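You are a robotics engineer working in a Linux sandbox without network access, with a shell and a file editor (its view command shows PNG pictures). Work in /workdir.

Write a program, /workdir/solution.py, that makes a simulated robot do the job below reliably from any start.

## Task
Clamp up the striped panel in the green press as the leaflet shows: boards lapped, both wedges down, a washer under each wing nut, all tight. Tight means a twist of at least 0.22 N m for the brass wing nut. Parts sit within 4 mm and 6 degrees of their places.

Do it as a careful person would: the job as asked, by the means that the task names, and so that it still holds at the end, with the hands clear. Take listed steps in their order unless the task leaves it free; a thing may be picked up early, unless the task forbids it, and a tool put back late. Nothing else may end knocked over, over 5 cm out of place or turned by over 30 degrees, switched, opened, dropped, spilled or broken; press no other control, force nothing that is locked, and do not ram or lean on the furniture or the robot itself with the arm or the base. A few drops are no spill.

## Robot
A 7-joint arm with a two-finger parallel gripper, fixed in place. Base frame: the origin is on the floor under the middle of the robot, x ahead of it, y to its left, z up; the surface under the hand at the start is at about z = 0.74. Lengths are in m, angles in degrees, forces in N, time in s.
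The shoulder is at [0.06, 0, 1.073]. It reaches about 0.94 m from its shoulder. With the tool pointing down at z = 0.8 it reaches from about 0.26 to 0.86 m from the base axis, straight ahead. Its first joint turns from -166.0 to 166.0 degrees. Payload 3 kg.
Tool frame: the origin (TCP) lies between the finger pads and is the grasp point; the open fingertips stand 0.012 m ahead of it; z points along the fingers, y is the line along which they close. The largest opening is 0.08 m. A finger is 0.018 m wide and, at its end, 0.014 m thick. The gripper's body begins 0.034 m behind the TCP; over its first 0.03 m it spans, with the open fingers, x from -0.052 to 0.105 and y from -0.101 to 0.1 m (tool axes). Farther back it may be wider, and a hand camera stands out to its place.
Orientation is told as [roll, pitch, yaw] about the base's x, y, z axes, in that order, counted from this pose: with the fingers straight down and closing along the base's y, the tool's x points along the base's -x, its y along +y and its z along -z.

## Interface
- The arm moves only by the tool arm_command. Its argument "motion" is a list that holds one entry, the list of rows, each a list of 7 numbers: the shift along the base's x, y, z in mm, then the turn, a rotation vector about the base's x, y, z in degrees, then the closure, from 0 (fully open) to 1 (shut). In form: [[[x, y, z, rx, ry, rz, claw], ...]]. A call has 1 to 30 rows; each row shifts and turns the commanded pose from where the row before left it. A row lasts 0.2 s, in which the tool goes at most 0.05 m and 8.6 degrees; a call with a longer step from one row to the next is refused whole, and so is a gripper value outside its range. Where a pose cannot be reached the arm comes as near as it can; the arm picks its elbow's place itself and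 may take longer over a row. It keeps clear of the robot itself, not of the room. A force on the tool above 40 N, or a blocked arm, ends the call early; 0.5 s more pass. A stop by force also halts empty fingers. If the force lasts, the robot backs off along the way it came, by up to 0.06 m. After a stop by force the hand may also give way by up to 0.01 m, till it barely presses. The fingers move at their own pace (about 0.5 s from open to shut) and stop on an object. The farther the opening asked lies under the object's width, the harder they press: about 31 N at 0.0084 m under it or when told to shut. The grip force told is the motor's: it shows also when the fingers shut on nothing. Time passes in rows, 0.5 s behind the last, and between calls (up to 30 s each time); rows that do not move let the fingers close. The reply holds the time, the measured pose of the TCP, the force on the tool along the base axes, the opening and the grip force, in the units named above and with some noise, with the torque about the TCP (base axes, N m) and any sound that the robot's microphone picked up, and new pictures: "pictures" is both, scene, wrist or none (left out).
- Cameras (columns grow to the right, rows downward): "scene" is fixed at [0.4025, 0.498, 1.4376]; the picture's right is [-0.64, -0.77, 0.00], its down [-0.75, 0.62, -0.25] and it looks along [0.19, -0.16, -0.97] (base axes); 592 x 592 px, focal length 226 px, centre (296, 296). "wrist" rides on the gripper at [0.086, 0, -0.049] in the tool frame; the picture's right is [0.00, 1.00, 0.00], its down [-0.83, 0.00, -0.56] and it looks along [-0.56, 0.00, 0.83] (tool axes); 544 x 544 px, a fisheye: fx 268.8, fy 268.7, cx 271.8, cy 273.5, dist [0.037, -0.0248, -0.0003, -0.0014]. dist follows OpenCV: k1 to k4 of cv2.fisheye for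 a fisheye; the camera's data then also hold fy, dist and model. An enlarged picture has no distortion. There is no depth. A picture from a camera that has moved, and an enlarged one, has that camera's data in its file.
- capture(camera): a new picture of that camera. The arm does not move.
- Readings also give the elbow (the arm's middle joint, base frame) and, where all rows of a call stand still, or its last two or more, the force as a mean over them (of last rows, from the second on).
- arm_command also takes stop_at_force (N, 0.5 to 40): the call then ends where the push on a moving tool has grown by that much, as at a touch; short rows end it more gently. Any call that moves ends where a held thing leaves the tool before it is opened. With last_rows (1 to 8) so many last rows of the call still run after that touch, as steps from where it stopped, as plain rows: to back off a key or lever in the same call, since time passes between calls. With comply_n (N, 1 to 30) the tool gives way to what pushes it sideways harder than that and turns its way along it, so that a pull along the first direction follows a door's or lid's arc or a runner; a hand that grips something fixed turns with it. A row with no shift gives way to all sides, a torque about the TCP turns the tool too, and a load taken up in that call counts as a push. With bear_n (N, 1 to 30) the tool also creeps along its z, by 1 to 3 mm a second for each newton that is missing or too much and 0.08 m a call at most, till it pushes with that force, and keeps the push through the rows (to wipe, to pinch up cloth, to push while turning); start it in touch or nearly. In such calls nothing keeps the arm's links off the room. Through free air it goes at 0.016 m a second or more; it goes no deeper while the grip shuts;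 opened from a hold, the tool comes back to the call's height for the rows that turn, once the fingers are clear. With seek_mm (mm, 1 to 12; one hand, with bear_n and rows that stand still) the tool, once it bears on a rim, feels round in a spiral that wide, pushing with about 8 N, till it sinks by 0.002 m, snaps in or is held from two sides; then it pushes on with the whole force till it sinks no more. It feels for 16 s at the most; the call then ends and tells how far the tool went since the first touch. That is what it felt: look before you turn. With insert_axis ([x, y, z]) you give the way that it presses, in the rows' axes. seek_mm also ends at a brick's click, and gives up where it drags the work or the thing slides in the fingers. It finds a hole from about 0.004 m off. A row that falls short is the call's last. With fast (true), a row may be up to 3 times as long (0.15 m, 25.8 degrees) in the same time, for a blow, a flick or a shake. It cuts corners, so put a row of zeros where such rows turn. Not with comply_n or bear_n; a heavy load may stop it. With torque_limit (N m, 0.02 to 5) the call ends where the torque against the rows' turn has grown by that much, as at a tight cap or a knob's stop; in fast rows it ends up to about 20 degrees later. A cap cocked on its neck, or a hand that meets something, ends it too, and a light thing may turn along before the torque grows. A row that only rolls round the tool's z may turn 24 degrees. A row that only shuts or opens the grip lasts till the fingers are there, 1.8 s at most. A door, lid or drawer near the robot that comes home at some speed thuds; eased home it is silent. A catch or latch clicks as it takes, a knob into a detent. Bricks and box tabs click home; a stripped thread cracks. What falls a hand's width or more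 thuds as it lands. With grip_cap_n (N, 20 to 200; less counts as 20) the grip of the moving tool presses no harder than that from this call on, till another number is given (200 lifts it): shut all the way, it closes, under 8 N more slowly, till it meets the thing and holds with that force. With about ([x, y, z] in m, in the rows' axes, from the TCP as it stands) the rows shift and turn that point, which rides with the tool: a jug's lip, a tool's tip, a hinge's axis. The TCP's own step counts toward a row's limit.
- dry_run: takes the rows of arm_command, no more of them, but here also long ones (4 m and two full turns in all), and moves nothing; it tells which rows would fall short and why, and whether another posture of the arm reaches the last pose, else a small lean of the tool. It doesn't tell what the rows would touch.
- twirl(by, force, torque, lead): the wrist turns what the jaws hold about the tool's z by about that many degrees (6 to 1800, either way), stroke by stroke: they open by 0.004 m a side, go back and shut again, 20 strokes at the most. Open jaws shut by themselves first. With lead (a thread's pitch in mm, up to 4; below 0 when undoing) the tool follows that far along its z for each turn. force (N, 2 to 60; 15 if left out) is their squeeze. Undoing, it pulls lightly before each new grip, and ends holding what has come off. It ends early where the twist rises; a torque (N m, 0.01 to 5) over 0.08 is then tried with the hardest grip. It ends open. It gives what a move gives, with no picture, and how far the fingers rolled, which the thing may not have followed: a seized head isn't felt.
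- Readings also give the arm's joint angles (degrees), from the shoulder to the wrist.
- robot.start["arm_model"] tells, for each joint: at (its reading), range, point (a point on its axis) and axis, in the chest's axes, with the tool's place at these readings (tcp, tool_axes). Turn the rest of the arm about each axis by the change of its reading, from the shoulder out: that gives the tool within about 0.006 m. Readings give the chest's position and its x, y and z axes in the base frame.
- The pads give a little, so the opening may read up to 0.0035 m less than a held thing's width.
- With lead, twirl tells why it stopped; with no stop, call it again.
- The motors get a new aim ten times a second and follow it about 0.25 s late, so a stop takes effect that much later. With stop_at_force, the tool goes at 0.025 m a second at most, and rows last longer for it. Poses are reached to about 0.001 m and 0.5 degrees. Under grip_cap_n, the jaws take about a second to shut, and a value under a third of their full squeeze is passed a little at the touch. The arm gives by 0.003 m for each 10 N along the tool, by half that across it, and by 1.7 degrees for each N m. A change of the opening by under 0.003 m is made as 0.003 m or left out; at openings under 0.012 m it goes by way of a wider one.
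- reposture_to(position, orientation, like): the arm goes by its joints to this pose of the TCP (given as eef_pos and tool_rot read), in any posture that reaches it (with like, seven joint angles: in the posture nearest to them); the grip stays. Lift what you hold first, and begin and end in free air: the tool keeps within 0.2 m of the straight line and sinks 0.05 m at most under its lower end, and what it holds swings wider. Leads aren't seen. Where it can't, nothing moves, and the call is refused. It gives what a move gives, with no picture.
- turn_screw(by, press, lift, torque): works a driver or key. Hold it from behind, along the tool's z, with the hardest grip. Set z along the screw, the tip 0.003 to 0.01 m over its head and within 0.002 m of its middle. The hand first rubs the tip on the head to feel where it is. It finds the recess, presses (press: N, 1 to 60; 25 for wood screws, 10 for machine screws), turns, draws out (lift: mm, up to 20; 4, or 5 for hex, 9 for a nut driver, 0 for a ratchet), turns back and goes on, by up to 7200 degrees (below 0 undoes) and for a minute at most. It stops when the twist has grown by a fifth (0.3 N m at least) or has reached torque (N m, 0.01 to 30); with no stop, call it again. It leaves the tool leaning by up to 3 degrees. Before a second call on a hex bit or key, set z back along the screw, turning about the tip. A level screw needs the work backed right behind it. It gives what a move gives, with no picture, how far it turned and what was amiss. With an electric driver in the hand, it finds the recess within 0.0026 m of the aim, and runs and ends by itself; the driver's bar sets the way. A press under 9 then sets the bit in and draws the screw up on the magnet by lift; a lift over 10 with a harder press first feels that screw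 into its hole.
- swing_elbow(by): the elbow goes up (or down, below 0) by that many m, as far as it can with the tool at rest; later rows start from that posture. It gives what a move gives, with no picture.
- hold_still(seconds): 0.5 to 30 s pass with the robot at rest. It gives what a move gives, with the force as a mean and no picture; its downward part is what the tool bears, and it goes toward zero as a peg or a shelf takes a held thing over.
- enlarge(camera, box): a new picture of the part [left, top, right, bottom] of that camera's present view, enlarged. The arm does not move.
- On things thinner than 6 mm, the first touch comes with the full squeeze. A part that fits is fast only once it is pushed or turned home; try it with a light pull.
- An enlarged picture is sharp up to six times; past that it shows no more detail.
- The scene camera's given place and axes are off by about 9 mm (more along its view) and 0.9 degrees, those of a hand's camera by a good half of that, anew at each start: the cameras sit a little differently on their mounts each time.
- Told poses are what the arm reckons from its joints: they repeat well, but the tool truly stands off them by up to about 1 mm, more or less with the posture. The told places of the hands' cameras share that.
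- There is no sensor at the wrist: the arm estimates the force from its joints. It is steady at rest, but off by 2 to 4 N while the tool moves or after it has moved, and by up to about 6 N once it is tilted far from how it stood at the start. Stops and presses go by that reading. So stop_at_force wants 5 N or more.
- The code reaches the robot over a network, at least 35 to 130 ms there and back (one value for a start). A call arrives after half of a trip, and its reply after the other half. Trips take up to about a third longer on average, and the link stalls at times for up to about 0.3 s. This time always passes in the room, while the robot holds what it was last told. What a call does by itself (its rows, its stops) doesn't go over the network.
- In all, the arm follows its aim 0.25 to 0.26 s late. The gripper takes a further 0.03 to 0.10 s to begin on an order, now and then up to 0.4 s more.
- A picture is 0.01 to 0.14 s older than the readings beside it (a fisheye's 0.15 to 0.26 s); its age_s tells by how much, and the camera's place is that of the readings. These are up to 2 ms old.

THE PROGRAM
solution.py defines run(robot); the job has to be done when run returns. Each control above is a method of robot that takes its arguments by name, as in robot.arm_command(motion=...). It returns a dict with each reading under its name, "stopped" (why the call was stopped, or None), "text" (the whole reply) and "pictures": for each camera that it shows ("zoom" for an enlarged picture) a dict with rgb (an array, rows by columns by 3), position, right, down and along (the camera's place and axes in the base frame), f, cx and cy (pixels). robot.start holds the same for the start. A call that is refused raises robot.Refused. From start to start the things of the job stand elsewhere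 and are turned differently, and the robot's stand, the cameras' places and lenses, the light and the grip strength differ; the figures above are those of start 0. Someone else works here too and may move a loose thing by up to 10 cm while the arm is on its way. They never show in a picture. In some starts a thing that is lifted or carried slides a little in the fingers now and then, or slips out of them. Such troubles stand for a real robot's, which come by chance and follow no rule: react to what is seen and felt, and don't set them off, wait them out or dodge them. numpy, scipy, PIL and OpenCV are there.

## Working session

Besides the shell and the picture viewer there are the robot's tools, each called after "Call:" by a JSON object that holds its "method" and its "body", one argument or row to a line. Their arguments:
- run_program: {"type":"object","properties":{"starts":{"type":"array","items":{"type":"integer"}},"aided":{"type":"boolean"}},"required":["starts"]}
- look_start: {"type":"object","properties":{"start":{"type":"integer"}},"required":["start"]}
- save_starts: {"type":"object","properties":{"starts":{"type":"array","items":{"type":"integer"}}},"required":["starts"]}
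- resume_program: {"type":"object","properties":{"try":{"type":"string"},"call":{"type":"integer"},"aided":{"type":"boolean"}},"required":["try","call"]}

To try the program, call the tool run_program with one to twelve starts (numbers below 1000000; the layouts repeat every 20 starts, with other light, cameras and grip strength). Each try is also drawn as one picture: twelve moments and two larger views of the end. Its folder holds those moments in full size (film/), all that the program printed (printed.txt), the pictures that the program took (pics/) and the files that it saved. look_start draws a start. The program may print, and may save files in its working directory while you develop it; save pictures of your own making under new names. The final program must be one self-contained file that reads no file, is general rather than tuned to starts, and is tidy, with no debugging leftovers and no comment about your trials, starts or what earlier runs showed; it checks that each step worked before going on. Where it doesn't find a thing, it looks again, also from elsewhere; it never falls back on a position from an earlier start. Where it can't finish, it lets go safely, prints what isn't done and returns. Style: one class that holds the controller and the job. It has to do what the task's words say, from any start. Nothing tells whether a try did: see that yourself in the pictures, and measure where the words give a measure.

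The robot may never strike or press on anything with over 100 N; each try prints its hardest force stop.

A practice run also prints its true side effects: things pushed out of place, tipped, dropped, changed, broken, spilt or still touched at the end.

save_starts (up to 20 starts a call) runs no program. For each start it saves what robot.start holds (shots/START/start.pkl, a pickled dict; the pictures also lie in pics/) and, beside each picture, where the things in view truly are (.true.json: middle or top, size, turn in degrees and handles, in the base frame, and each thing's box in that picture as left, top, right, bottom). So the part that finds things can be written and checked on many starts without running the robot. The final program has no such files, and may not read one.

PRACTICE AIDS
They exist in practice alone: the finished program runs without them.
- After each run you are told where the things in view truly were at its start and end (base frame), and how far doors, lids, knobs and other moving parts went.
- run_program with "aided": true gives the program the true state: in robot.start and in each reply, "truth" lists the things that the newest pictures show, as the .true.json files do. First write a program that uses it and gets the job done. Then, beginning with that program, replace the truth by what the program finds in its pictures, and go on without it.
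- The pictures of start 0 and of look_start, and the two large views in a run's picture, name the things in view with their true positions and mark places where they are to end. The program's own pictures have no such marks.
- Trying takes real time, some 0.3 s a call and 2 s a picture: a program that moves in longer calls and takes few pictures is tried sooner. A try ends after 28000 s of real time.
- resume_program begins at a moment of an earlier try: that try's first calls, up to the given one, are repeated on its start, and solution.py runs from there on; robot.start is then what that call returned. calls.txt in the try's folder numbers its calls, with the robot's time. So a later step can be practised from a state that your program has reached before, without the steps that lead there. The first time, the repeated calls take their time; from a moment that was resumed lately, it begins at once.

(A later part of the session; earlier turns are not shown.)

```bash
cd /workdir && grep -c "clamped up" runs/037_*/out.txt; grep -h "placed .* board" runs/037_*/out.txt | sed -E 's/.*placed ([a-z]+) board.*sup ([0-9.]+).*/\1 \2/' | tr '\n' ' '; echo; cat dev/show.py | head -30; grep -n "board" runs/037_start101/out.txt | sed -n 30,70p | cut -c1-160
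```

```text
runs/037_start101/out.txt:0
runs/037_start103/out.txt:1
runs/037_start104/out.txt:1
runs/037_start105/out.txt:1
runs/037_start106/out.txt:1
runs/037_start108/out.txt:1
runs/037_start112/out.txt:1
runs/037_start114/out.txt:1
runs/037_start115/out.txt:1
runs/037_start116/out.txt:1
runs/037_start117/out.txt:1
runs/037_start119/out.txt:0
first 0.61 lapped 0.69 lapped 0.57 lapped 0.43 lapped 0.32 first 0.54 lapped 0.66 lapped 0.62 lapped 0.59 lapped 0.51 lapped 0.38 last 0.64 first 0.66 lapped 0.75 lapped 0.69 lapped 0.77 lapped 0.62 lapped 0.43 last 0.83 first 0.64 lapped 0.72 lapped 0.57 lapped 0.76 lapped 0.56 lapped 0.53 last 0.76 first 0.60 lapped 0.63 lapped 0.59 lapped 0.61 lapped 0.52 lapped 0.46 last 0.86 first 0.75 lapped 0.66 lapped 0.55 lapped 0.69 lapped 0.60 lapped 0.46 last 0.75 first 0.67 lapped 0.74 lapped 0.56 lapped 0.78 lapped 0.60 lapped 0.59 last 0.83 first 0.66 lapped 0.76 lapped 0.57 lapped 0.79 lapped 0.57 lapped 0.58 last 0.88 first 0.74 lapped 0.80 lapped 0.60 lapped 0.79 lapped 0.64 lapped 0.61 last 0.83 first 0.58 lapped 0.63 lapped 0.50 lapped 0.65 lapped 0.58 lapped 0.46 last 0.71 first 0.52 lapped 0.60 lapped 0.51 lapped 0.53 lapped 0.52 lapped 0.41 last 0.65 first 0.52 lapped 0.66 lapped 0.50 lapped 0.71 lapped 0.45 lapped 0.38 last 0.75 
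exec(open('/workdir/dev/lib.py').read())
# show.py run cols sel...   sel = tag prefix, or #call, or #a-b
ims=[]
def want(v):
    for a in sys.argv[3:]:
        if a[0]=='#':
            lo,_,hi=a[1:].partition('-')
            if int(lo)<=v.call<=int(hi or lo): return True
        elif v.tag==a or (a[-1]=='*' and v.tag.startswith(a[:-1])): return True
D=loadlog(sys.argv[1],want)
for v in D['views']:
    if want(v):
        parts=v.parts+[thing(n['kind'],n['pose']) for n in D['notes'] if n['tag']==v.tag]
        im=v.rgb[...,::-1].copy()
        for p in parts: overlay(v,[p],parts,(0,255,255) if p.kind=='press' else (255,0,255),im)
        ims.append(label(im,f'{v.tag} {v.call}'))
c=int(sys.argv[2]); sheet(ims,c,sz=None if c<=3 else 1800//c)
99:[395] board25 first board  [-375.4  -225.67  -15.13] [ 0. -7. 90.] sup 0.27  cpu 2.9 REJECTED
100:[401] board26 last board  [  94.65 -218.99   -5.52] [  1.6 -25.1  88.5] sup 0.30  cpu 3.2 REJECTED
101:[421] board27 last board  [ 498.77 -226.87  -19.04] [  0.1 -17.9 -90. ] sup 0.31  cpu 3.1 REJECTED
102:[427] board28 last board  [481.73 254.95  -3.99] [-4.3 -1.2 91.7] sup 0.13  cpu 2.8 REJECTED
103:[433] board29 first board  [-368.89 -226.01  -15.05] [-0.1 -7.2 90. ] sup 0.27  cpu 2.8 REJECTED
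104:[439] board30 last board  [403.94 214.23 -15.21] [ -0.8  18.2 147.6] sup 0.10  cpu 2.9 REJECTED
105:[463] board31 last board  [-399.66  -63.49   -4.5 ] [ 0.2  0.1 88.8] sup 0.79  cpu 1.5 
106:[469] board32 first board  [-256.84  117.32    3.02] [  -0.3   39.1 -133.6] sup 0.03  cpu 3.4 REJECTED
107:[475] board33 last board  [-225.86 -226.89    5.04] [-0.  26.3 90. ] sup 0.32  cpu 3.0 REJECTED
108:[481] board34 lapped board  [-129.33 -220.47   -4.61] [ 0.  39.4 90. ] sup 0.27  cpu 3.0 REJECTED
109:[488] board35 last board  [480.88 256.39  -3.42] [-3.8 -6.3 94.7] sup 0.14  cpu 2.9 REJECTED
110:[520] board36 last board  [-399.62  -63.53   -4.27] [ 0.2  0.2 88.8] sup 0.80  cpu 1.5 
111:[526] board37 last board  [-281.24 -228.09    4.11] [ 0.1 22.3 90. ] sup 0.30  cpu 3.0 REJECTED
112:[533] board38 lapped board  [ 383.3  -218.23  -12.7 ] [-0.3 -1.3 76.5] sup 0.06  cpu 3.6 REJECTED
113:[540] board39 lapped board  [-242.99 -232.79    4.5 ] [ 0.2 44.5 90.2] sup 0.25  cpu 3.1 REJECTED
114:[546] board40 lapped board W [ -63.8  -226.01  -10.72] [ -1.4   3.  -90. ] sup 0.25  cpu 3.7 
115:  plan lapped board [ -63.8  -226.01  -10.72] [ -1.4   3.  -90. ] grip [-3.1 -6.  14.2] [-180.    0.   90.] slack 5.0 drop 6.5 risk 0.9 cost 4.3 to [39.87 -
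116:A try with the lapped board failed: the lapped board is no longer where it was.
118:[576] board41 last board  [-472.22 -222.87   -9.07] [ 0.1 18.8 89.9] sup 0.27  cpu 3.3 REJECTED
119:[583] board42 first board  [ 501.77 -226.84  -14.96] [-0.1 -4.6 90. ] sup 0.29  cpu 3.2 REJECTED
120:[590] board43 last board  [  99.03 -217.9    -1.43] [  3.6 -22.5  87. ] sup 0.32  cpu 3.2 REJECTED
121:[596] board44 lapped board  [-375.62 -226.04  -15.27] [ 0.  -6.6 89.9] sup 0.27  cpu 2.8 REJECTED
122:[603] board45 last board  [481.75 254.6   -4.01] [-4.1 -1.6 91.7] sup 0.13  cpu 3.0 REJECTED
123:[623] board46 last board  [-465.21 -226.94   -1.48] [-0.1 17.9 89.8] sup 0.22  cpu 3.1 REJECTED
124:[630] board47 first board  [ 505.8  -226.23  -11.75] [-0.1 -2.4 89.9] sup 0.26  cpu 2.9 REJECTED
125:[636] board48 last board  [409.83 219.43 -11.13] [  0.5  -4.3 160.2] sup 0.10  cpu 2.5 REJECTED
126:[643] board49 lapped board  [-371.75 -233.4     3.86] [ 0.1 41.1 90.1] sup 0.24  cpu 2.4 REJECTED
127:[650] board50 last board  [482.37 262.24  -3.55] [  4.5  -5.5 -92.8] sup 0.14  cpu 2.7 REJECTED
128:[676] board51 last board  [-399.58  -63.24   -4.42] [ 0.3  0.2 88.7] sup 0.79  cpu 1.2 
129:[682] board52 first board  [-284.39   -3.02  -13.86] [  5.9   0.2 -90.2] sup 0.12  cpu 2.4 REJECTED
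130:[688] board53 last board  [-412.74 -227.8     3.31] [ 0.2 23.  89.9] sup 0.29  cpu 2.3 REJECTED
131:[694] board54 first board  [-230.77 -224.8   -11.29] [-0.   5.6 90. ] sup 0.26  cpu 2.4 REJECTED
132:[701] board55 last board  [481.49 257.33  -2.96] [  4.1   1.  -88.3] sup 0.13  cpu 2.4 REJECTED
133:[733] board56 last board  [-399.51  -63.2    -4.71] [ 0.2  0.1 88.7] sup 0.80  cpu 1.2 
134:[739] board57 lapped board W [ -64.11 -225.6   -15.65] [ 0.1 -2.3 89.9] sup 0.24  cpu 3.0 
135:  plan lapped board [ -64.11 -225.6   -15.65] [ 0.1 -2.3 89.9] grip [-3.1  6.  14.2] [180.   0. -90.] slack 5.0 drop 7.0 risk 0.9 cost 2.8 to [39.87  0.   2
136:A try with the lapped board failed: the lapped board is no longer where it was.
138:[765] board58 last board  [  95.65 -217.67   -2.52] [  2.9 -24.6  87.5] sup 0.31  cpu 3.1 REJECTED
139:[771] board59 last board  [407.19 215.13  -9.23] [ -0.2   3.5 152.7] sup 0.08  cpu 2.8 REJECTED
140:[778] board60 lapped board  [-388.39 -233.47    5.39] [ 0.3 42.7 90.2] sup 0.25  cpu 2.7 REJECTED
141:[800] board61 first board  [-467.22 -232.07   -7.41] [ 0.   0.4 90. ] sup 0.23  cpu 3.0 REJECTED
```

```bash
cd /workdir && cat src/b_vision.py
```

```text
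# ---------------------------------------------------------------- pictures

COLOUR_AXES = np.array([[0.233, 1.5, -1.25], [0.233, 0, 2.5], [0.233, -1.5, -1.25]], np.float32)


def camera_pose(picture):
    axes = np.array([picture["right"], picture["down"], picture["along"]]).T
    return pose(picture["position"], Rotation.from_matrix(axes).as_matrix())


def picture_pixels(picture, local):
    """Where points given in a camera's own axes show in its picture, fisheye or not."""
    off_axis = np.maximum(np.linalg.norm(local[..., :2], axis=-1, keepdims=True), 1e-9)
    angle = np.arctan2(off_axis, local[..., 2:])
    if "dist" in picture:
        radius = angle * np.polyval([*picture["dist"][::-1], 1], angle ** 2)
    else:
        radius = np.tan(np.minimum(angle, 1.5))
    return local[..., :2] / off_axis * radius * picture["f"] + (picture["cx"], picture["cy"])


def make_view(picture, tool, mount, opening):
    """An enlarged picture of the wrist camera, with the hand's state when it was taken.

    The layers of other pictures may be added to it; then only edges that show in all of them count.
    """
    soft = np.sqrt(cv2.GaussianBlur(picture["rgb"].astype(np.float32), (0, 0), 0.7) + 4)
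    return SimpleNamespace(rgb=picture["rgb"], layers=[soft @ COLOUR_AXES], f=picture["f"],
                           centre=np.array([picture["cx"], picture["cy"]]) - 0.5,
                           foreground=np.zeros(soft.shape[:2], np.float32),
                           tool=tool, camera=tool @ mount, opening=opening)


def pixels(view, local):
    return local[..., :2] / np.maximum(local[..., 2:], MM) * view.f + view.centre


def project(view, points):
    return pixels(view, apply(inverse(view.camera), points))


def sample(image, where, outside=None):
    where = where.astype(np.float32)
    border = cv2.BORDER_REPLICATE if outside is None else cv2.BORDER_CONSTANT
    return cv2.remap(image, where[..., 0], where[..., 1], cv2.INTER_LINEAR, borderMode=border,
                     borderValue=(outside or 0,) * 4)


def hand_parts(tool, opening, behind="palm"):
    """The fingers, and behind them the palm as the camera sees it or the hand's whole body."""
    fingers = [thing("finger", tool @ pose((0, side * opening / 2, 0), np.diag([1, side, 1])))
               for side in (1, -1)]
    return fingers + [thing(behind, tool)]


def hidden(points, eye, part, margin):
    """Which points lie behind a part, grown by the margin, as seen from the eye."""
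    back = inverse(part.pose)
    points, eye = apply(back, points), apply(back, eye)
    result = np.zeros(len(points), bool)
    for faces in part.shape.planes:
        start = points @ faces[:, :3].T + faces[:, 3] - margin
        end = faces[:, :3] @ eye + faces[:, 3] - margin
        crossing = start / np.where(start == end, 1e-12, start - end)
        enters = np.where(end < start, crossing, 0).max(1)
        leaves = np.where(end >= start, crossing, 1).min(1)
        result |= np.maximum(enters, 0) < np.minimum(leaves, 1)
    return result


def in_picture(part, edges, view):
    where = project(view, apply(part.pose, edges[:, :3]))
    return edges[((where > 6) & (where < len(view.rgb) - 7)).all(1)]


def outline_edges(part, view):
    """The rows of a part's edges that are outlines or creases from where the camera is."""
    edges = part.shape.edges
    to_eye = apply(inverse(part.pose), view.camera[:3, 3]) - edges[:, :3]
    first, second = ((edges[:, k:k + 3] * to_eye).sum(1) > 0 for k in (6, 9))
    return edges[(first != second) | (first & (edges[:, 12] > 0))]


def visible_edges(part, view, others=()):
    """The outlines and creases that neither the part itself, the hand nor the others hide."""
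    edges = in_picture(part, outline_edges(part, view), view)
    for other in [part, *hand_parts(view.tool, view.opening), *others]:
        margin = -0.5 * MM if other is part else 0.3 * MM
        edges = edges[~hidden(apply(part.pose, edges[:, :3]), view.camera[:3, 3], other, margin)]
    return edges


def silhouette(view, parts):
    mask = np.zeros(view.rgb.shape[:2], np.uint8)
    for part in parts:
        for corners in part.shape.corners:
            where = np.clip(project(view, apply(part.pose, corners)), -9000, 9000)
            cv2.fillConvexPoly(mask, cv2.convexHull(where.round().astype(np.int32)), 1)
    return mask


def find_edges(view, where, normals, reach):
    """For each pixel, the offset along its normal to the likeliest edge, and that edge's strength."""
    offsets = np.linspace(-reach - 1, reach + 1, int(4 * min(reach, 8)) + 5)
    lines = where[:, None] + normals[:, None] * offsets[:, None]
    across = normals[:, None, ::-1] * (1.5, -1.5)
    profiles = np.array([sum(sample(layer, lines + k * across) for k in (-1, 0, 1)) / 3 for layer in view.layers])
    slope = np.linalg.norm(profiles[:, :, 2:] - profiles[:, :, :-2], axis=3).min(0)
    left, middle, right, offsets = slope[:, :-2], slope[:, 1:-1], slope[:, 2:], offsets[2:-2]
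    merit = np.where((middle >= left) & (middle >= right), middle, 0)
    merit = np.sqrt(merit) * np.exp(-0.6 * (offsets / reach) ** 2)
    best = np.arange(len(where)), merit.argmax(1)
    bend = np.minimum(left[best] - 2 * middle[best] + right[best], -1e-6)
    fine = np.clip((left[best] - right[best]) / bend / 2, -1, 1) * (offsets[1] - offsets[0])
    return offsets[best[1]] + fine, np.where(merit[best] > 0, middle[best], 0)


def edge_equations(part, view, edges, reach):
    """For a part's edge points: pixel offsets and lengths, how clear they are, and their slopes
    by the part's pose and by the camera's."""
    relative = inverse(view.camera) @ part.pose
    local = apply(relative, edges[:, :3])
    where = pixels(view, local)
    along = pixels(view, apply(relative, edges[:, :3] + edges[:, 3:6] * MM)) - where
    normals = unit(along)[:, ::-1] * (-1, 1)
    offsets, strength = find_edges(view, where, normals, reach)
    slope = np.c_[normals, -(normals * local[:, :2]).sum(1) / local[:, 2]] * view.f / local[:, 2:]
    own = slope @ relative[:3, :3]
    return (offsets, np.linalg.norm(along, axis=1) * edges[:, 13], np.clip(strength / 0.6 - 0.3, 0, 1),
            np.c_[own, np.cross(edges[:, :3], own)], -np.c_[slope, np.cross(local, slope)])


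def spread(millimetres, degrees):
    return np.r_[np.broadcast_to(millimetres, 3) * MM, np.radians(np.broadcast_to(degrees, 3))]


ARM_PLAY = spread(0.35, 0.1)
EXACT = np.full(6, 1e-7)


def fit(part, views, others=(), reach=6, doubt=spread(10, 20), play=ARM_PLAY, mount_doubt=EXACT,
        with_fingers=False, axes=np.eye(3)):
    """Moves a part's pose till its edges lie on those of the views.

    The edges are sought within reach (mm) at first. Doubt is how far the pose may be off in the
    given axes, play how far each view's pose and mount_doubt how far the camera's mount. Sets
    part.support, the share of its edges that were found. Returns the mount's correction.
    """
    limits = np.r_[doubt, mount_doubt, np.tile(play, len(views))]
    state, part.support = np.zeros(len(limits)), 0.0
    for share in (1, 0.7, 0.45, 0.25, 0.12, 0, 0):
        equations, found = [], []
        to_own = np.kron(np.eye(2), part.pose[:3, :3].T @ axes)
        for index, told in enumerate(views):
            own = slice(12 + 6 * index, 18 + 6 * index)
            for target in [part, *hand_parts(told.tool, told.opening)[:2 * with_fingers]]:
                depth = max(np.linalg.norm(told.camera[:3, 3] - target.pose[:3, 3]), 0.08)
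                width = np.clip(share * reach * MM * told.f / depth, 2, 40)
                view = copy(told)
                view.camera = nudged(told.camera, state[6:12] + state[own] * (target is part))
                edges = (visible_edges(part, view, others) if target is part
                         else in_picture(target, target.shape.marks, view))
                if len(edges) == 0:
                    continue
                offsets, lengths, weights, by_part, by_camera = edge_equations(target, view, edges, width)
                rows = np.zeros((len(edges), len(state)))
                rows[:, 6:12] = by_camera
                if target is part:
                    rows[:, :6], rows[:, own] = by_part @ to_own, by_camera
                    near = np.exp(-(offsets / max(1, 0.3 * MM * view.f / depth)) ** 2)
                    found.append((weights * near, lengths))
                equations.append((rows, offsets, weights, np.full(len(edges), max(0.5, width / 4))))
        if not found:
            return np.zeros(6)
        rows, offsets, weights, widths = map(np.concatenate, zip(*equations))
        step = np.zeros(len(state))
        for _ in range(4):
            weighted = rows.T * weights / (widths ** 2 + (offsets - rows @ step) ** 2) / 10
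            step = np.linalg.solve(weighted @ rows + np.diag(limits ** -2.0),
                                   weighted @ offsets - state / limits ** 2)
        state += step
        part.pose = nudged(part.pose, to_own @ step[:6])
    hits, lengths = map(np.concatenate, zip(*found))
    part.support = np.average(hits, weights=lengths ** 0.7 + 1e-9)
    return state[6:12]


def edge_field(view, blur):
    """Per pixel, the doubled direction of its edge, and the outward slope of the foreground."""
    slopes = np.array([[cv2.Sobel(layer, -1, *order) / 8 for order in ((1, 0), (0, 1))] for layer in view.layers])
    (across, down), powers = slopes[0], (slopes ** 2).sum((1, 4)) + 1e-6
    scale = powers.min(0) / (powers.min(0) + 0.1) / powers[0] / 3
    channels = [(across ** 2 - down ** 2).sum(2) * scale, 2 * (across * down).sum(2) * scale]
    channels += [-cv2.Sobel(view.foreground, -1, *order) / 8 for order in ((1, 0), (0, 1))]
    return cv2.GaussianBlur(np.dstack(channels), (0, 0), blur)


def search(guesses, views, shifts, step, others=None):
    """Shifts each guess to where its outline best meets the views' edges; best guesses first.

    The shifts lie about step (mm) apart. What hides the edges is only heeded if others is given.
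    """
    scales = [view.f / np.linalg.norm(view.camera[:3, 3] - guesses[0].pose[:3, 3]) for view in views]
    fields = [edge_field(view, max(1.0, 0.6 * step * MM * scale)) for view, scale in zip(views, scales)]
    for guess in guesses:
        scores = np.zeros(len(shifts))
        for view, field in zip(views, fields):
            edges = outline_edges(guess, view) if others is None else visible_edges(guess, view, others)
            thinning = 1 + len(edges) // 120
            edges = edges[::thinning]
            if len(edges) == 0:
                continue
            relative = inverse(view.camera) @ guess.pose
            local = apply(relative, edges[:, :3])
            along, outward = (pixels(view, apply(relative, edges[:, :3] + way * MM)) - pixels(view, local)
                              for way in (edges[:, 3:6], edges[:, 6:9] + edges[:, 9:12]))
            nx, ny = (unit(along)[:, ::-1] * (-1, 1)).T
            side = np.sign(nx * outward[:, 0] + ny * outward[:, 1]) * (edges[:, 12] == 0)
            wanted = np.c_[nx * nx - ny * ny, 2 * nx * ny, nx * side, ny * side]
            wanted *= np.linalg.norm(along, axis=1, keepdims=True) * thinning
            where = pixels(view, (shifts @ view.camera[:3, :3])[:, None].astype(np.float32)
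                           + local.astype(np.float32))
            scores += sample(field, where, 0).reshape(len(shifts), -1) @ wanted.ravel()
        guess.pose, guess.score = shifted(guess.pose, shifts[scores.argmax()]), scores.max()
    return sorted(guesses, key=lambda guess: -guess.score)


def lattice(reaches, step):
    """Shifts on a grid of step mm, out to the reaches (mm) along x, y and z."""
    ticks = [np.arange(-(reach // step), reach // step + 1) * step for reach in reaches]
    return np.stack(np.meshgrid(*ticks), -1).reshape(-1, 3) * MM
```

```bash
cd /workdir && python3 dev/show.py 037_start101 3 '#348' '#323' '#357-359' && cp /tmp/a.png /tmp/a1.png
```

```text
(no output)
```

View /tmp/a1.png

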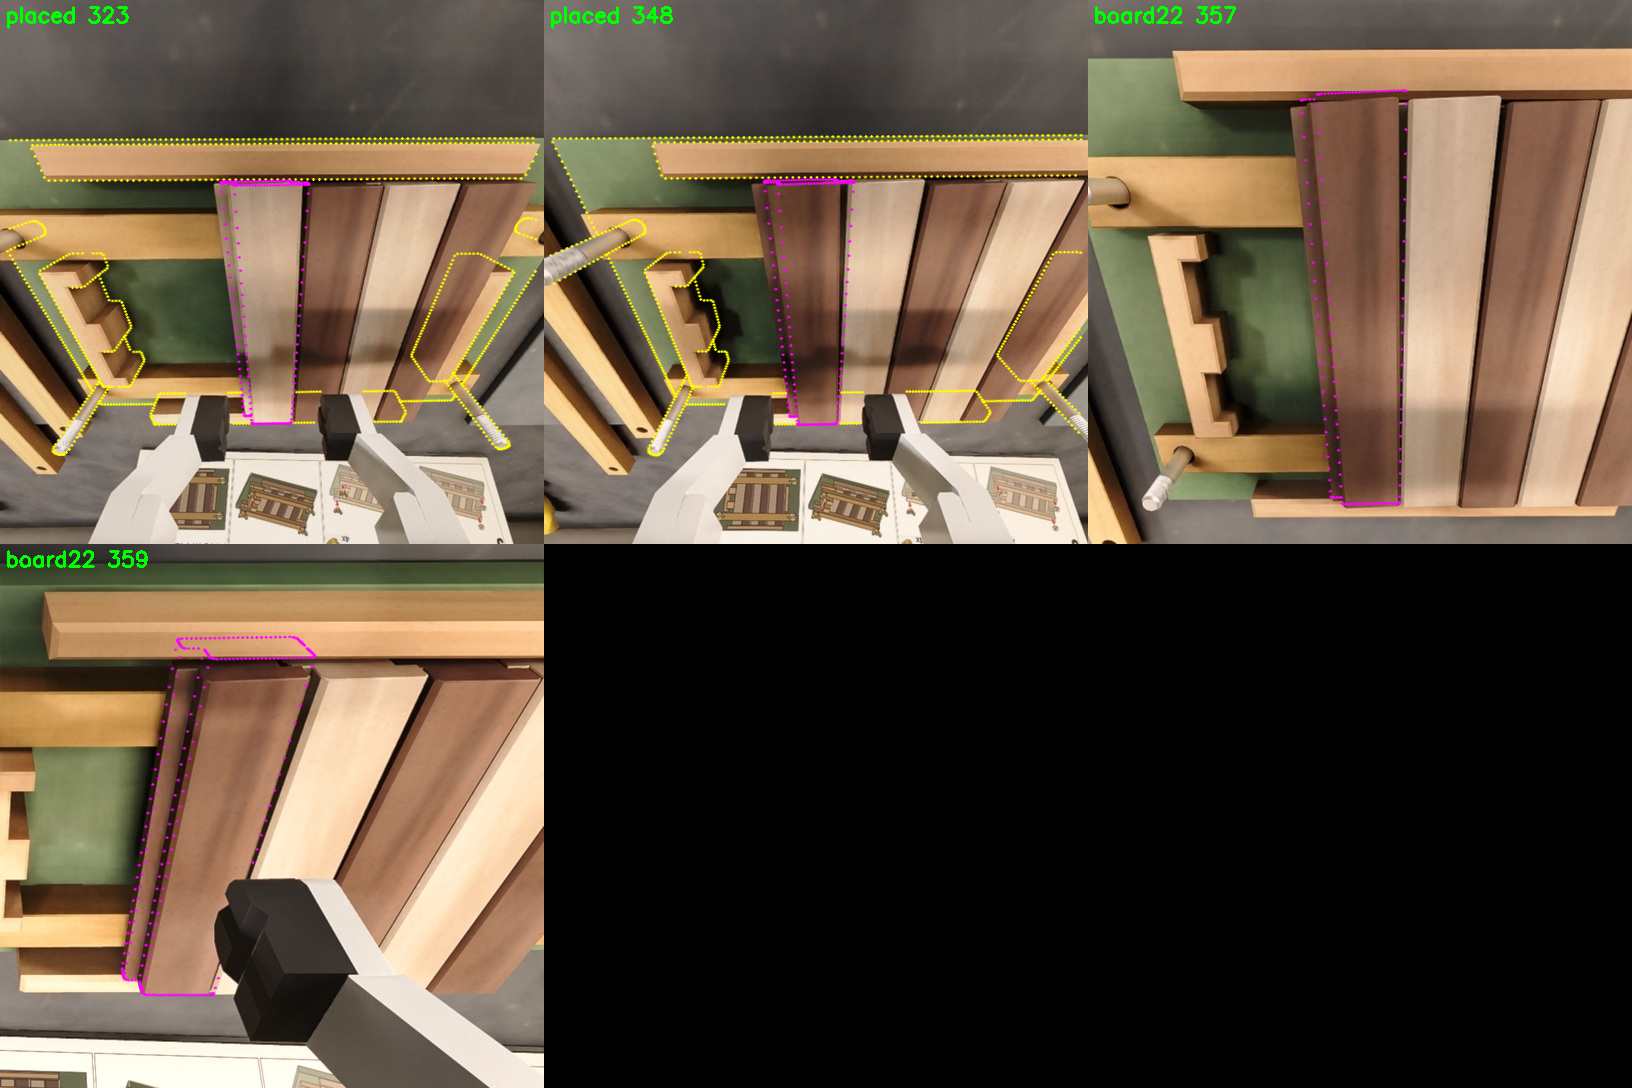

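```bash
cd /workdir && cat dev/lib.py | head -80; grep -n "board" src/a_geometry.py; grep -E "placed .* board|insert" runs/037_start101/out.txt | cut -c1-150
```

```text
import sys,glob,pickle,time
sys.path.insert(0,'/workdir/dev')
for f in sorted(glob.glob('/workdir/src/[a-d]_*.py')): exec(compile(open(f).read(),f,'exec'))
from data import *
np.set_printoptions(precision=2,suppress=True,linewidth=160)
def views_of(L,mount,names,err=np.zeros(6)):
    return [make_view(L[n],camera_pose(L[n])@inverse(mount),nudged(mount,err),L[n]['opening']) for n in names]
def overlay(view,parts,others=(),col=(255,0,255),im=None):
    im=view.rgb[...,::-1].copy() if im is None else im
    for p in parts:
        e=visible_edges(p,view,[o for o in others if o is not p])
        for q in project(view,apply(p.pose,e[:,:3])): cv2.circle(im,tuple((q*16).round().astype(int).tolist()),12,col,-1,cv2.LINE_AA,4)
    return im
def sheet(ims,cols,name='/tmp/a.png',sz=None):
    ims=[cv2.resize(i,(sz,sz),interpolation=cv2.INTER_AREA) if sz else i for i in ims]
    while len(ims)%cols: ims.append(ims[0]*0)
    cv2.imwrite(name,np.vstack([np.hstack(ims[i:i+cols]) for i in range(0,len(ims),cols)]))
def label(im,t): cv2.putText(im,str(t),(5,22),0,.7,(0,255,0),2); return im
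def desc(T): return f"{T[:3,3]*1e3} rpy {Rotation.from_matrix(T[:3,:3]).as_euler('xyz',degrees=True)}"
import json
KIND={'oak caul':'caul','thick washer':'washer','beech wedge':'wedge','walnut edge board':'first board','pale edge board':'last board','pale lapped board':'lapped board','walnut lapped board':'lapped board'}
def truth(k):
    out=[]
    for t in json.load(open(f'/workdir/shots/{k%20}/pics/000_scene.true.json'))['things']:
        if t['name'] in KIND: out.append(thing(KIND[t['name']],pose(t['centre'],turn(UP,t['yaw'])),name=t['name'],tilt=t['tilt']))
    return out
def loadlog(run,want=lambda v:True):
    D=pickle.load(open(f'/workdir/runs/{run}/log.pkl','rb')); V=[]
    for v in filter(want,D['views']):
        w=make_view(dict(rgb=cv2.imdecode(v.jpg,1)[...,::-1].copy() if hasattr(v,'call') else cv2.imdecode(v.jpg,1),f=v.f,cx=v.centre[0]+.5,cy=v.centre[1]+.5),v.tool,inverse(v.tool)@v.camera,v.opening); w.tag=v.tag; w.parts=[thing(*p) for p in getattr(v,'parts',[])]; w.call=getattr(v,'call',0); V.append(w)
    D['views']=V; return D
175:def board_shape(overhang, tongue):
230:    "first board": board_shape(overhang=False, tongue=True),
231:    "lapped board": board_shape(overhang=True, tongue=True),
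232:    "last board": board_shape(overhang=True, tongue=False),
    [175] insert  [41.47 55.91 36.24] [180.   -0.2   0. ] [-0.4 -0.6  2.1] Tz 0.02 open 21.5
    [200] insert  [ 42.08 -55.5   36.41] [-179.8   -0.6    0.4] [-1.6 -0.4  1.1] Tz 0.04 open 21.5
    [245] insert  [-85.96  -9.23  40.33] [179.9   1.4 -90.3] [-0.1 -1.4  0.9] Tz 0.10 open 28.9
  [248] placed first board [-82.67  -0.7   23.15] [0.3 0.4 0.8] sup 0.61 
    [270] insert  [-55.47  -8.88  44.07] [-179.5   -0.   -89.8] [ 0.6 -0.6  0.1] Tz 0.20 open 28.9
  [273] placed lapped board [-51.86  -0.26  23.38] [0.3 0.  0.8] sup 0.69 
    [295] insert  [-24.62  -7.7   44.5 ] [-179.5    0.5  -90.2] [ 0.8 -0.3  2.1] Tz -0.04 open 28.9
  [298] placed lapped board [-21.51  -1.05  23.81] [ 0.4 -0.1  0.8] sup 0.57 
    [320] insert  [ 5.98 -8.5  45.34] [179.8   0.4 -89.9] [-1.8  0.6  0.4] Tz 0.47 open 28.9
  [323] placed lapped board [ 9.17 -0.37 22.91] [ 0.5 -0.   0.3] sup 0.43 
    [345] insert  [36.32 -7.24 44.77] [179.8   0.3 -90. ] [-3.  -0.1  0.5] Tz 0.02 open 28.9
  [348] placed lapped board [39.3  -0.21 23.2 ] [ 0.3 -0.2  0.6] sup 0.32 NOT OK
```

```bash
cd /workdir && sed -n 95,323p src/a_geometry.py
```

```text
    return np.unique(corners, axis=0)


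def capped_block(xs, ys, height, bevel=0.8):
    """A box that stands on z = 0, with a bevel round its top."""
    inner = [(low + bevel, high - bevel) for low, high in (xs, ys)]
    return np.vstack([block(xs, ys, (0, height - bevel)), block(*inner, (height, height))])


def lathe(profile, x=0.0, y=0.0, sides=32):
    angles = np.linspace(0, 2 * np.pi, sides, endpoint=False)
    return np.vstack([np.c_[x + r * np.cos(angles), y + r * np.sin(angles), np.full(sides, z)]
                      for r, z in profile])


def prism(profile, half_width):
    return np.array([(x, y, z) for x, z in profile for y in (-half_width, half_width)], float)


def make_shape(pieces, spacing, creased=(), holes=(), most_per_edge=200):
    """A union of convex pieces, with the edge points that a camera may see of it.

    An edge point is a row: place, direction, the normals of its two faces, whether it also shows as
    a crease, and the length (mm) it stands for. Holes are (x, y, z, radius, side) circles across z.
    """
    corners = [np.asarray(piece) * MM for piece in pieces]
    hulls = [ConvexHull(piece) for piece in corners]
    planes = [np.unique(hull.equations.round(7), axis=0) for hull in hulls]
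    rows = []
    for index, (points, hull) in enumerate(zip(corners, hulls)):
        own = []
        normals = hull.equations[:, :3]
        for face, neighbours in enumerate(hull.neighbors):
            for apex, other in enumerate(neighbours):
                flatness = normals[face] @ normals[other]
                if other < face or flatness > 0.99999:
                    continue
                start, end = points[np.delete(hull.simplices[face], apex)]
                length = np.linalg.norm(end - start) / MM
                number = min(int(length / spacing + 0.7), most_per_edge)
                upright = np.abs(normals[[face, other], 2]).min() < 0.01
                crease = index in creased and flatness < (0.8 if upright else 0.6)
                own += [[*(start + (end - start) * (k + 0.5) / number), *unit(end - start),
                         *normals[face], *normals[other], crease, length / number] for k in range(number)]
        own = np.array(own)
        for other, faces in enumerate(planes):
            if other != index:
                gaps = np.sort(own[:, :3] @ faces[:, :3].T + faces[:, 3]) / MM
                on_top = (np.abs(own[:, 2]) < 0.1 * MM) & (corners[other][:, 2].max() < 0.1 * MM)
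                own = own[(gaps[:, -1] > 0.3) | (on_top & (gaps[:, -2] < -0.5))]
        rows.append(own)
    for x, y, z, radius, side in holes:
        for angle in np.linspace(0, 2 * np.pi, 24, endpoint=False):
            out = np.array([np.cos(angle), np.sin(angle), 0])
            place = (np.array([x, y, z]) + radius * out) * MM
            rows.append([[*place, *np.cross(UP, out), 0, 0, side, 0, 0, side, True, radius * np.pi / 12]])
    every = np.vstack(corners)
    edges = np.vstack(rows)
    return SimpleNamespace(corners=corners, planes=planes, edges=edges, points=every,
                           skin=np.vstack([every, edges[:, :3]]),
                           boxes=[(piece.min(0), piece.max(0)) for piece in corners],
                           radius=np.linalg.norm(every, axis=1).max())


STUDS = np.array([(x, y, 62) for x in (132, -132) for y in (56, -56)]) * MM


def press_shape():
    """Origin in the middle of the base's top, x from the fence to the wedge block."""
    pieces = [block((-155, 155), (-95, 95), (-20, 0)),
              capped_block((-100.2, 100.2), (81, 93.2), 21.5),
              capped_block((-100.2, 100.2), (-93.2, -81), 21.5),
              capped_block((-115.4, -101.2), (-40.2, 40.2), 25.8),
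              capped_block((109.5, 120.2), (-42.2, 42.2), 25.8)]
    pieces += [capped_block((102, 113), ys, 25.8)
               for ys in ((-42.2, -33.5), (-10.5, 10.5), (33.5, 42.2))]
    pieces += [lathe([(4, 0), (4, 60), (3.2, 61.8)], x, y, 24) for x, y, _ in STUDS / MM]
    return make_shape(pieces, 2.5)


def board_shape(overhang, tongue):
    """The overhang is on top toward -x, the tongue below toward +x."""
    def slab(stands_out, cut_back):
        end = 11.8 if cut_back else 18
        profile = [(-18, stands_out), (-18 + stands_out, 0), (-18, 5.8), (-16.9, 6.85),
                   (end - 1.1, 6.85), (end, 5.8), (end, 0)]
        return prism(profile, 79.5)
    return make_shape([slab(overhang, tongue), -slab(tongue, overhang)], 0.6, creased=(0, 1),
                      most_per_edge=24)


def wedge_shape():
    """Stands along z, the narrow end down, and tapers across x."""
    def section(inset):
        half = [(10.15 - inset, -26 + inset), (12.45 - inset, 12), (12.65 - inset, 26 - inset)]
        return half + [(-x, z) for x, z in half]
    return make_shape([np.vstack([prism(section(0), 9.9), prism(section(1.1), 11)])], 1.5)


def nut_shape():
    """Origin in the middle of the hub, the wings up and along x."""
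    wing = np.array([(7, -4.2), (13.6, -2.2), (19.5, 6.5), (20.1, 12.8), (17.5, 16.1), (12, 16.1),
                     (6.9, 5.5)])
    pieces = [lathe([(9.55, -5.5), (9.55, 5.5)]), prism(wing, 2.37), prism(wing * (-1, 1), 2.37)]
    return make_shape(pieces, 1.2, creased=(0,),
                      holes=[(0, 0, 5.5 * side, 4.15, side) for side in (1, -1)])


def finger_shape():
    """The finger on the +y side, its pad's face on y = 0. Its edges are those of its front."""
    shape = make_shape([block((-9, 9), (0, 14.4), (-7.5, 12)),
                        [(x, y, z) for x in (-10, 10) for y, z in ((7, -6), (15, -6), (14, -26), (27, -26))],
                        block((-11, 11), (14, 28), (-36, -24))], 2.0)
    tip = [(8.8, y, 10.05, 0, 1, 0) for y in np.arange(1.5, 13, 0.25)]
    sides = [(8.8, y, z, 0, 0, 1) for y in (9.36, 14.35) for z in np.arange(-3, 7, 0.25)]
    shape.marks = np.pad(np.array(tip + sides) * (MM, MM, MM, 1, 1, 1), ((0, 0), (0, 8)))
    return shape


SHAPES = {
    "finger": finger_shape(),
    "palm": make_shape([block((-30, 20), (-101, 101), (-70, -34))], 50),
    "body": make_shape([block((-32, 32), (-101, 101), (-130, -34)),
                        block((-54, -20), (-50, 50), (-130, -45)),
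                        block((30, 103), (-50, 50), (-130, -52))], 6),
    "wrist": make_shape([lathe([(40, -62), (70, -25), (70, 25), (40, 62)], sides=10)], 12),
    "washer bars": make_shape([lathe([(24, -8), (24, -2)], sides=8)], 6),
    "wall": make_shape([block((0, 300), (-900, 900), (0, 900))], 900),
    "wall lamp": make_shape([block((-700, -555), (-900, -50), (150, 900))], 900),
    "leaflet": make_shape([prism([(0, 7), (3, 5), (153, 263), (150, 265)], 210)], 6),
    "mat": make_shape([block((-125, 125), (-165, 165), (-8, 0))], 6),
    "press": press_shape(),
    "caul": make_shape([block((-144.7, 144.7), (-11, 11), (-8, 8), 0.5, along=0)], 1.0, creased=(0,),
                       holes=[(x, 0, 7.6 * side, 4.7, side) for x in (-132, 132) for side in (1, -1)],
                       most_per_edge=50),
    "first board": board_shape(overhang=False, tongue=True),
    "lapped board": board_shape(overhang=True, tongue=True),
    "last board": board_shape(overhang=True, tongue=False),
    "wedge": wedge_shape(),
    "washer": make_shape([lathe([(12.1, -2), (12.1, 2)], sides=48)], 1.2, creased=(0,),
                         holes=[(0, 0, 2 * side, 4.35, side) for side in (1, -1)]),
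    "nut": nut_shape(),
}

NUMBERS = count()


def thing(kind, frame, **more):
    return SimpleNamespace(number=next(NUMBERS), kind=kind, shape=SHAPES[kind], pose=frame, **more)


def gap_between(first, second, most=0.02):
    """About how far two parts are apart, up to a most; below 0 where they overlap."""
    if np.linalg.norm(first.pose[:3, 3] - second.pose[:3, 3]) > first.shape.radius + second.shape.radius + most:
        return most
    for one, other in ((first, second), (second, first)):
        points = apply(inverse(other.pose) @ one.pose, one.shape.skin)
        least, greatest = points.min(0), points.max(0)
        for faces, (low, high) in zip(other.shape.planes, other.shape.boxes):
            if (least < high + most).all() and (greatest > low - most).all():
                beyond = np.maximum(low - points, points - high)
                near = beyond.max(1) < most
                if near.any():
                    outside = np.linalg.norm(np.maximum(beyond[near], 0), axis=1)
                    inside = (points[near] @ faces[:, :3].T + faces[:, 3]).max(1)
                    most = min(most, np.where(outside > 0, np.maximum(inside, outside), inside).min())
                    if most <= 0:
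                        return most
    return most


def distance(first, second):
    """How far the middles of two things are apart, seen from above."""
    return np.linalg.norm((first.pose - second.pose)[:2, 3])


def long_axis(part):
    return part.pose[:3, np.ptp(part.shape.points, axis=0).argmax()]


def lowest(part):
    return apply(part.pose, part.shape.points)[:, 2].min()


def height_under(position, parts):
    """The height of the highest surface of the bench or of these parts at a position."""
    height = BENCH_Z
    for part in parts:
        start = apply(inverse(part.pose), (*position[:2], 0))
        for faces in part.shape.planes:
            rise, room = faces[:, :3] @ part.pose[2, :3], -faces[:, 3] - faces[:, :3] @ start
            top = (room[rise > 0.01] / rise[rise > 0.01]).min()
            if (rise * top < room + 0.1 * MM).all():
                height = max(height, top)
    return height


# ---------------------------------------------------------------- the arm

def arm_frames(model, joints):
    """The joints' points and axes, and the tool's pose, in the chest's axes."""
    frame, points, axes = np.eye(4), [], []
    for point, axis, change in zip(model["point"], model["axis"], joints - model["at"]):
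        points.append(apply(frame, point))
        axes.append(frame[:3, :3] @ axis)
        rotation = cv2.Rodrigues(axis * np.radians(change))[0]
        frame = frame @ pose(point - rotation @ point, rotation)
    return np.array(points), np.array(axes), frame @ model["tool"]


def solve_joints(model, target):
    """The elbow-up joint angles that give a tool pose in the chest's axes, or None."""
    low, high = model["range"].T
    azimuth = heading(target[:3, 3] - model["point"][0])
    upright = rotation_between(target[:3, 2], -UP) @ target[:3, :3]
    roll = wrapped(azimuth - heading(-upright[:, 0]) - (low[6] + high[6]) / 2) + (low[6] + high[6]) / 2
    joints = np.array([azimuth, 15, 0, 115, 0, 50, roll], float)
    ease = np.array([1, 1, 0.15, 1, 1, 1, 1])
    for _ in range(40):
        points, axes, tool = arm_frames(model, joints)
        spin = cv2.Rodrigues(target[:3, :3] @ tool[:3, :3].T)[0].ravel()
        error = np.r_[target[:3, 3] - tool[:3, 3], 0.3 * spin]
        if np.linalg.norm(error) < 0.3 * MM:
            return joints
        jacobian = np.c_[np.cross(axes, tool[:3, 3] - points), 0.3 * axes].T * ease
        step = np.degrees(ease * (jacobian.T @ np.linalg.solve(
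            jacobian @ jacobian.T + 1e-4 * np.eye(6), error)))
        joints = np.clip(joints + step * min(1, 25 / np.abs(step).max()), low + 2, high - 2)
    return None
```

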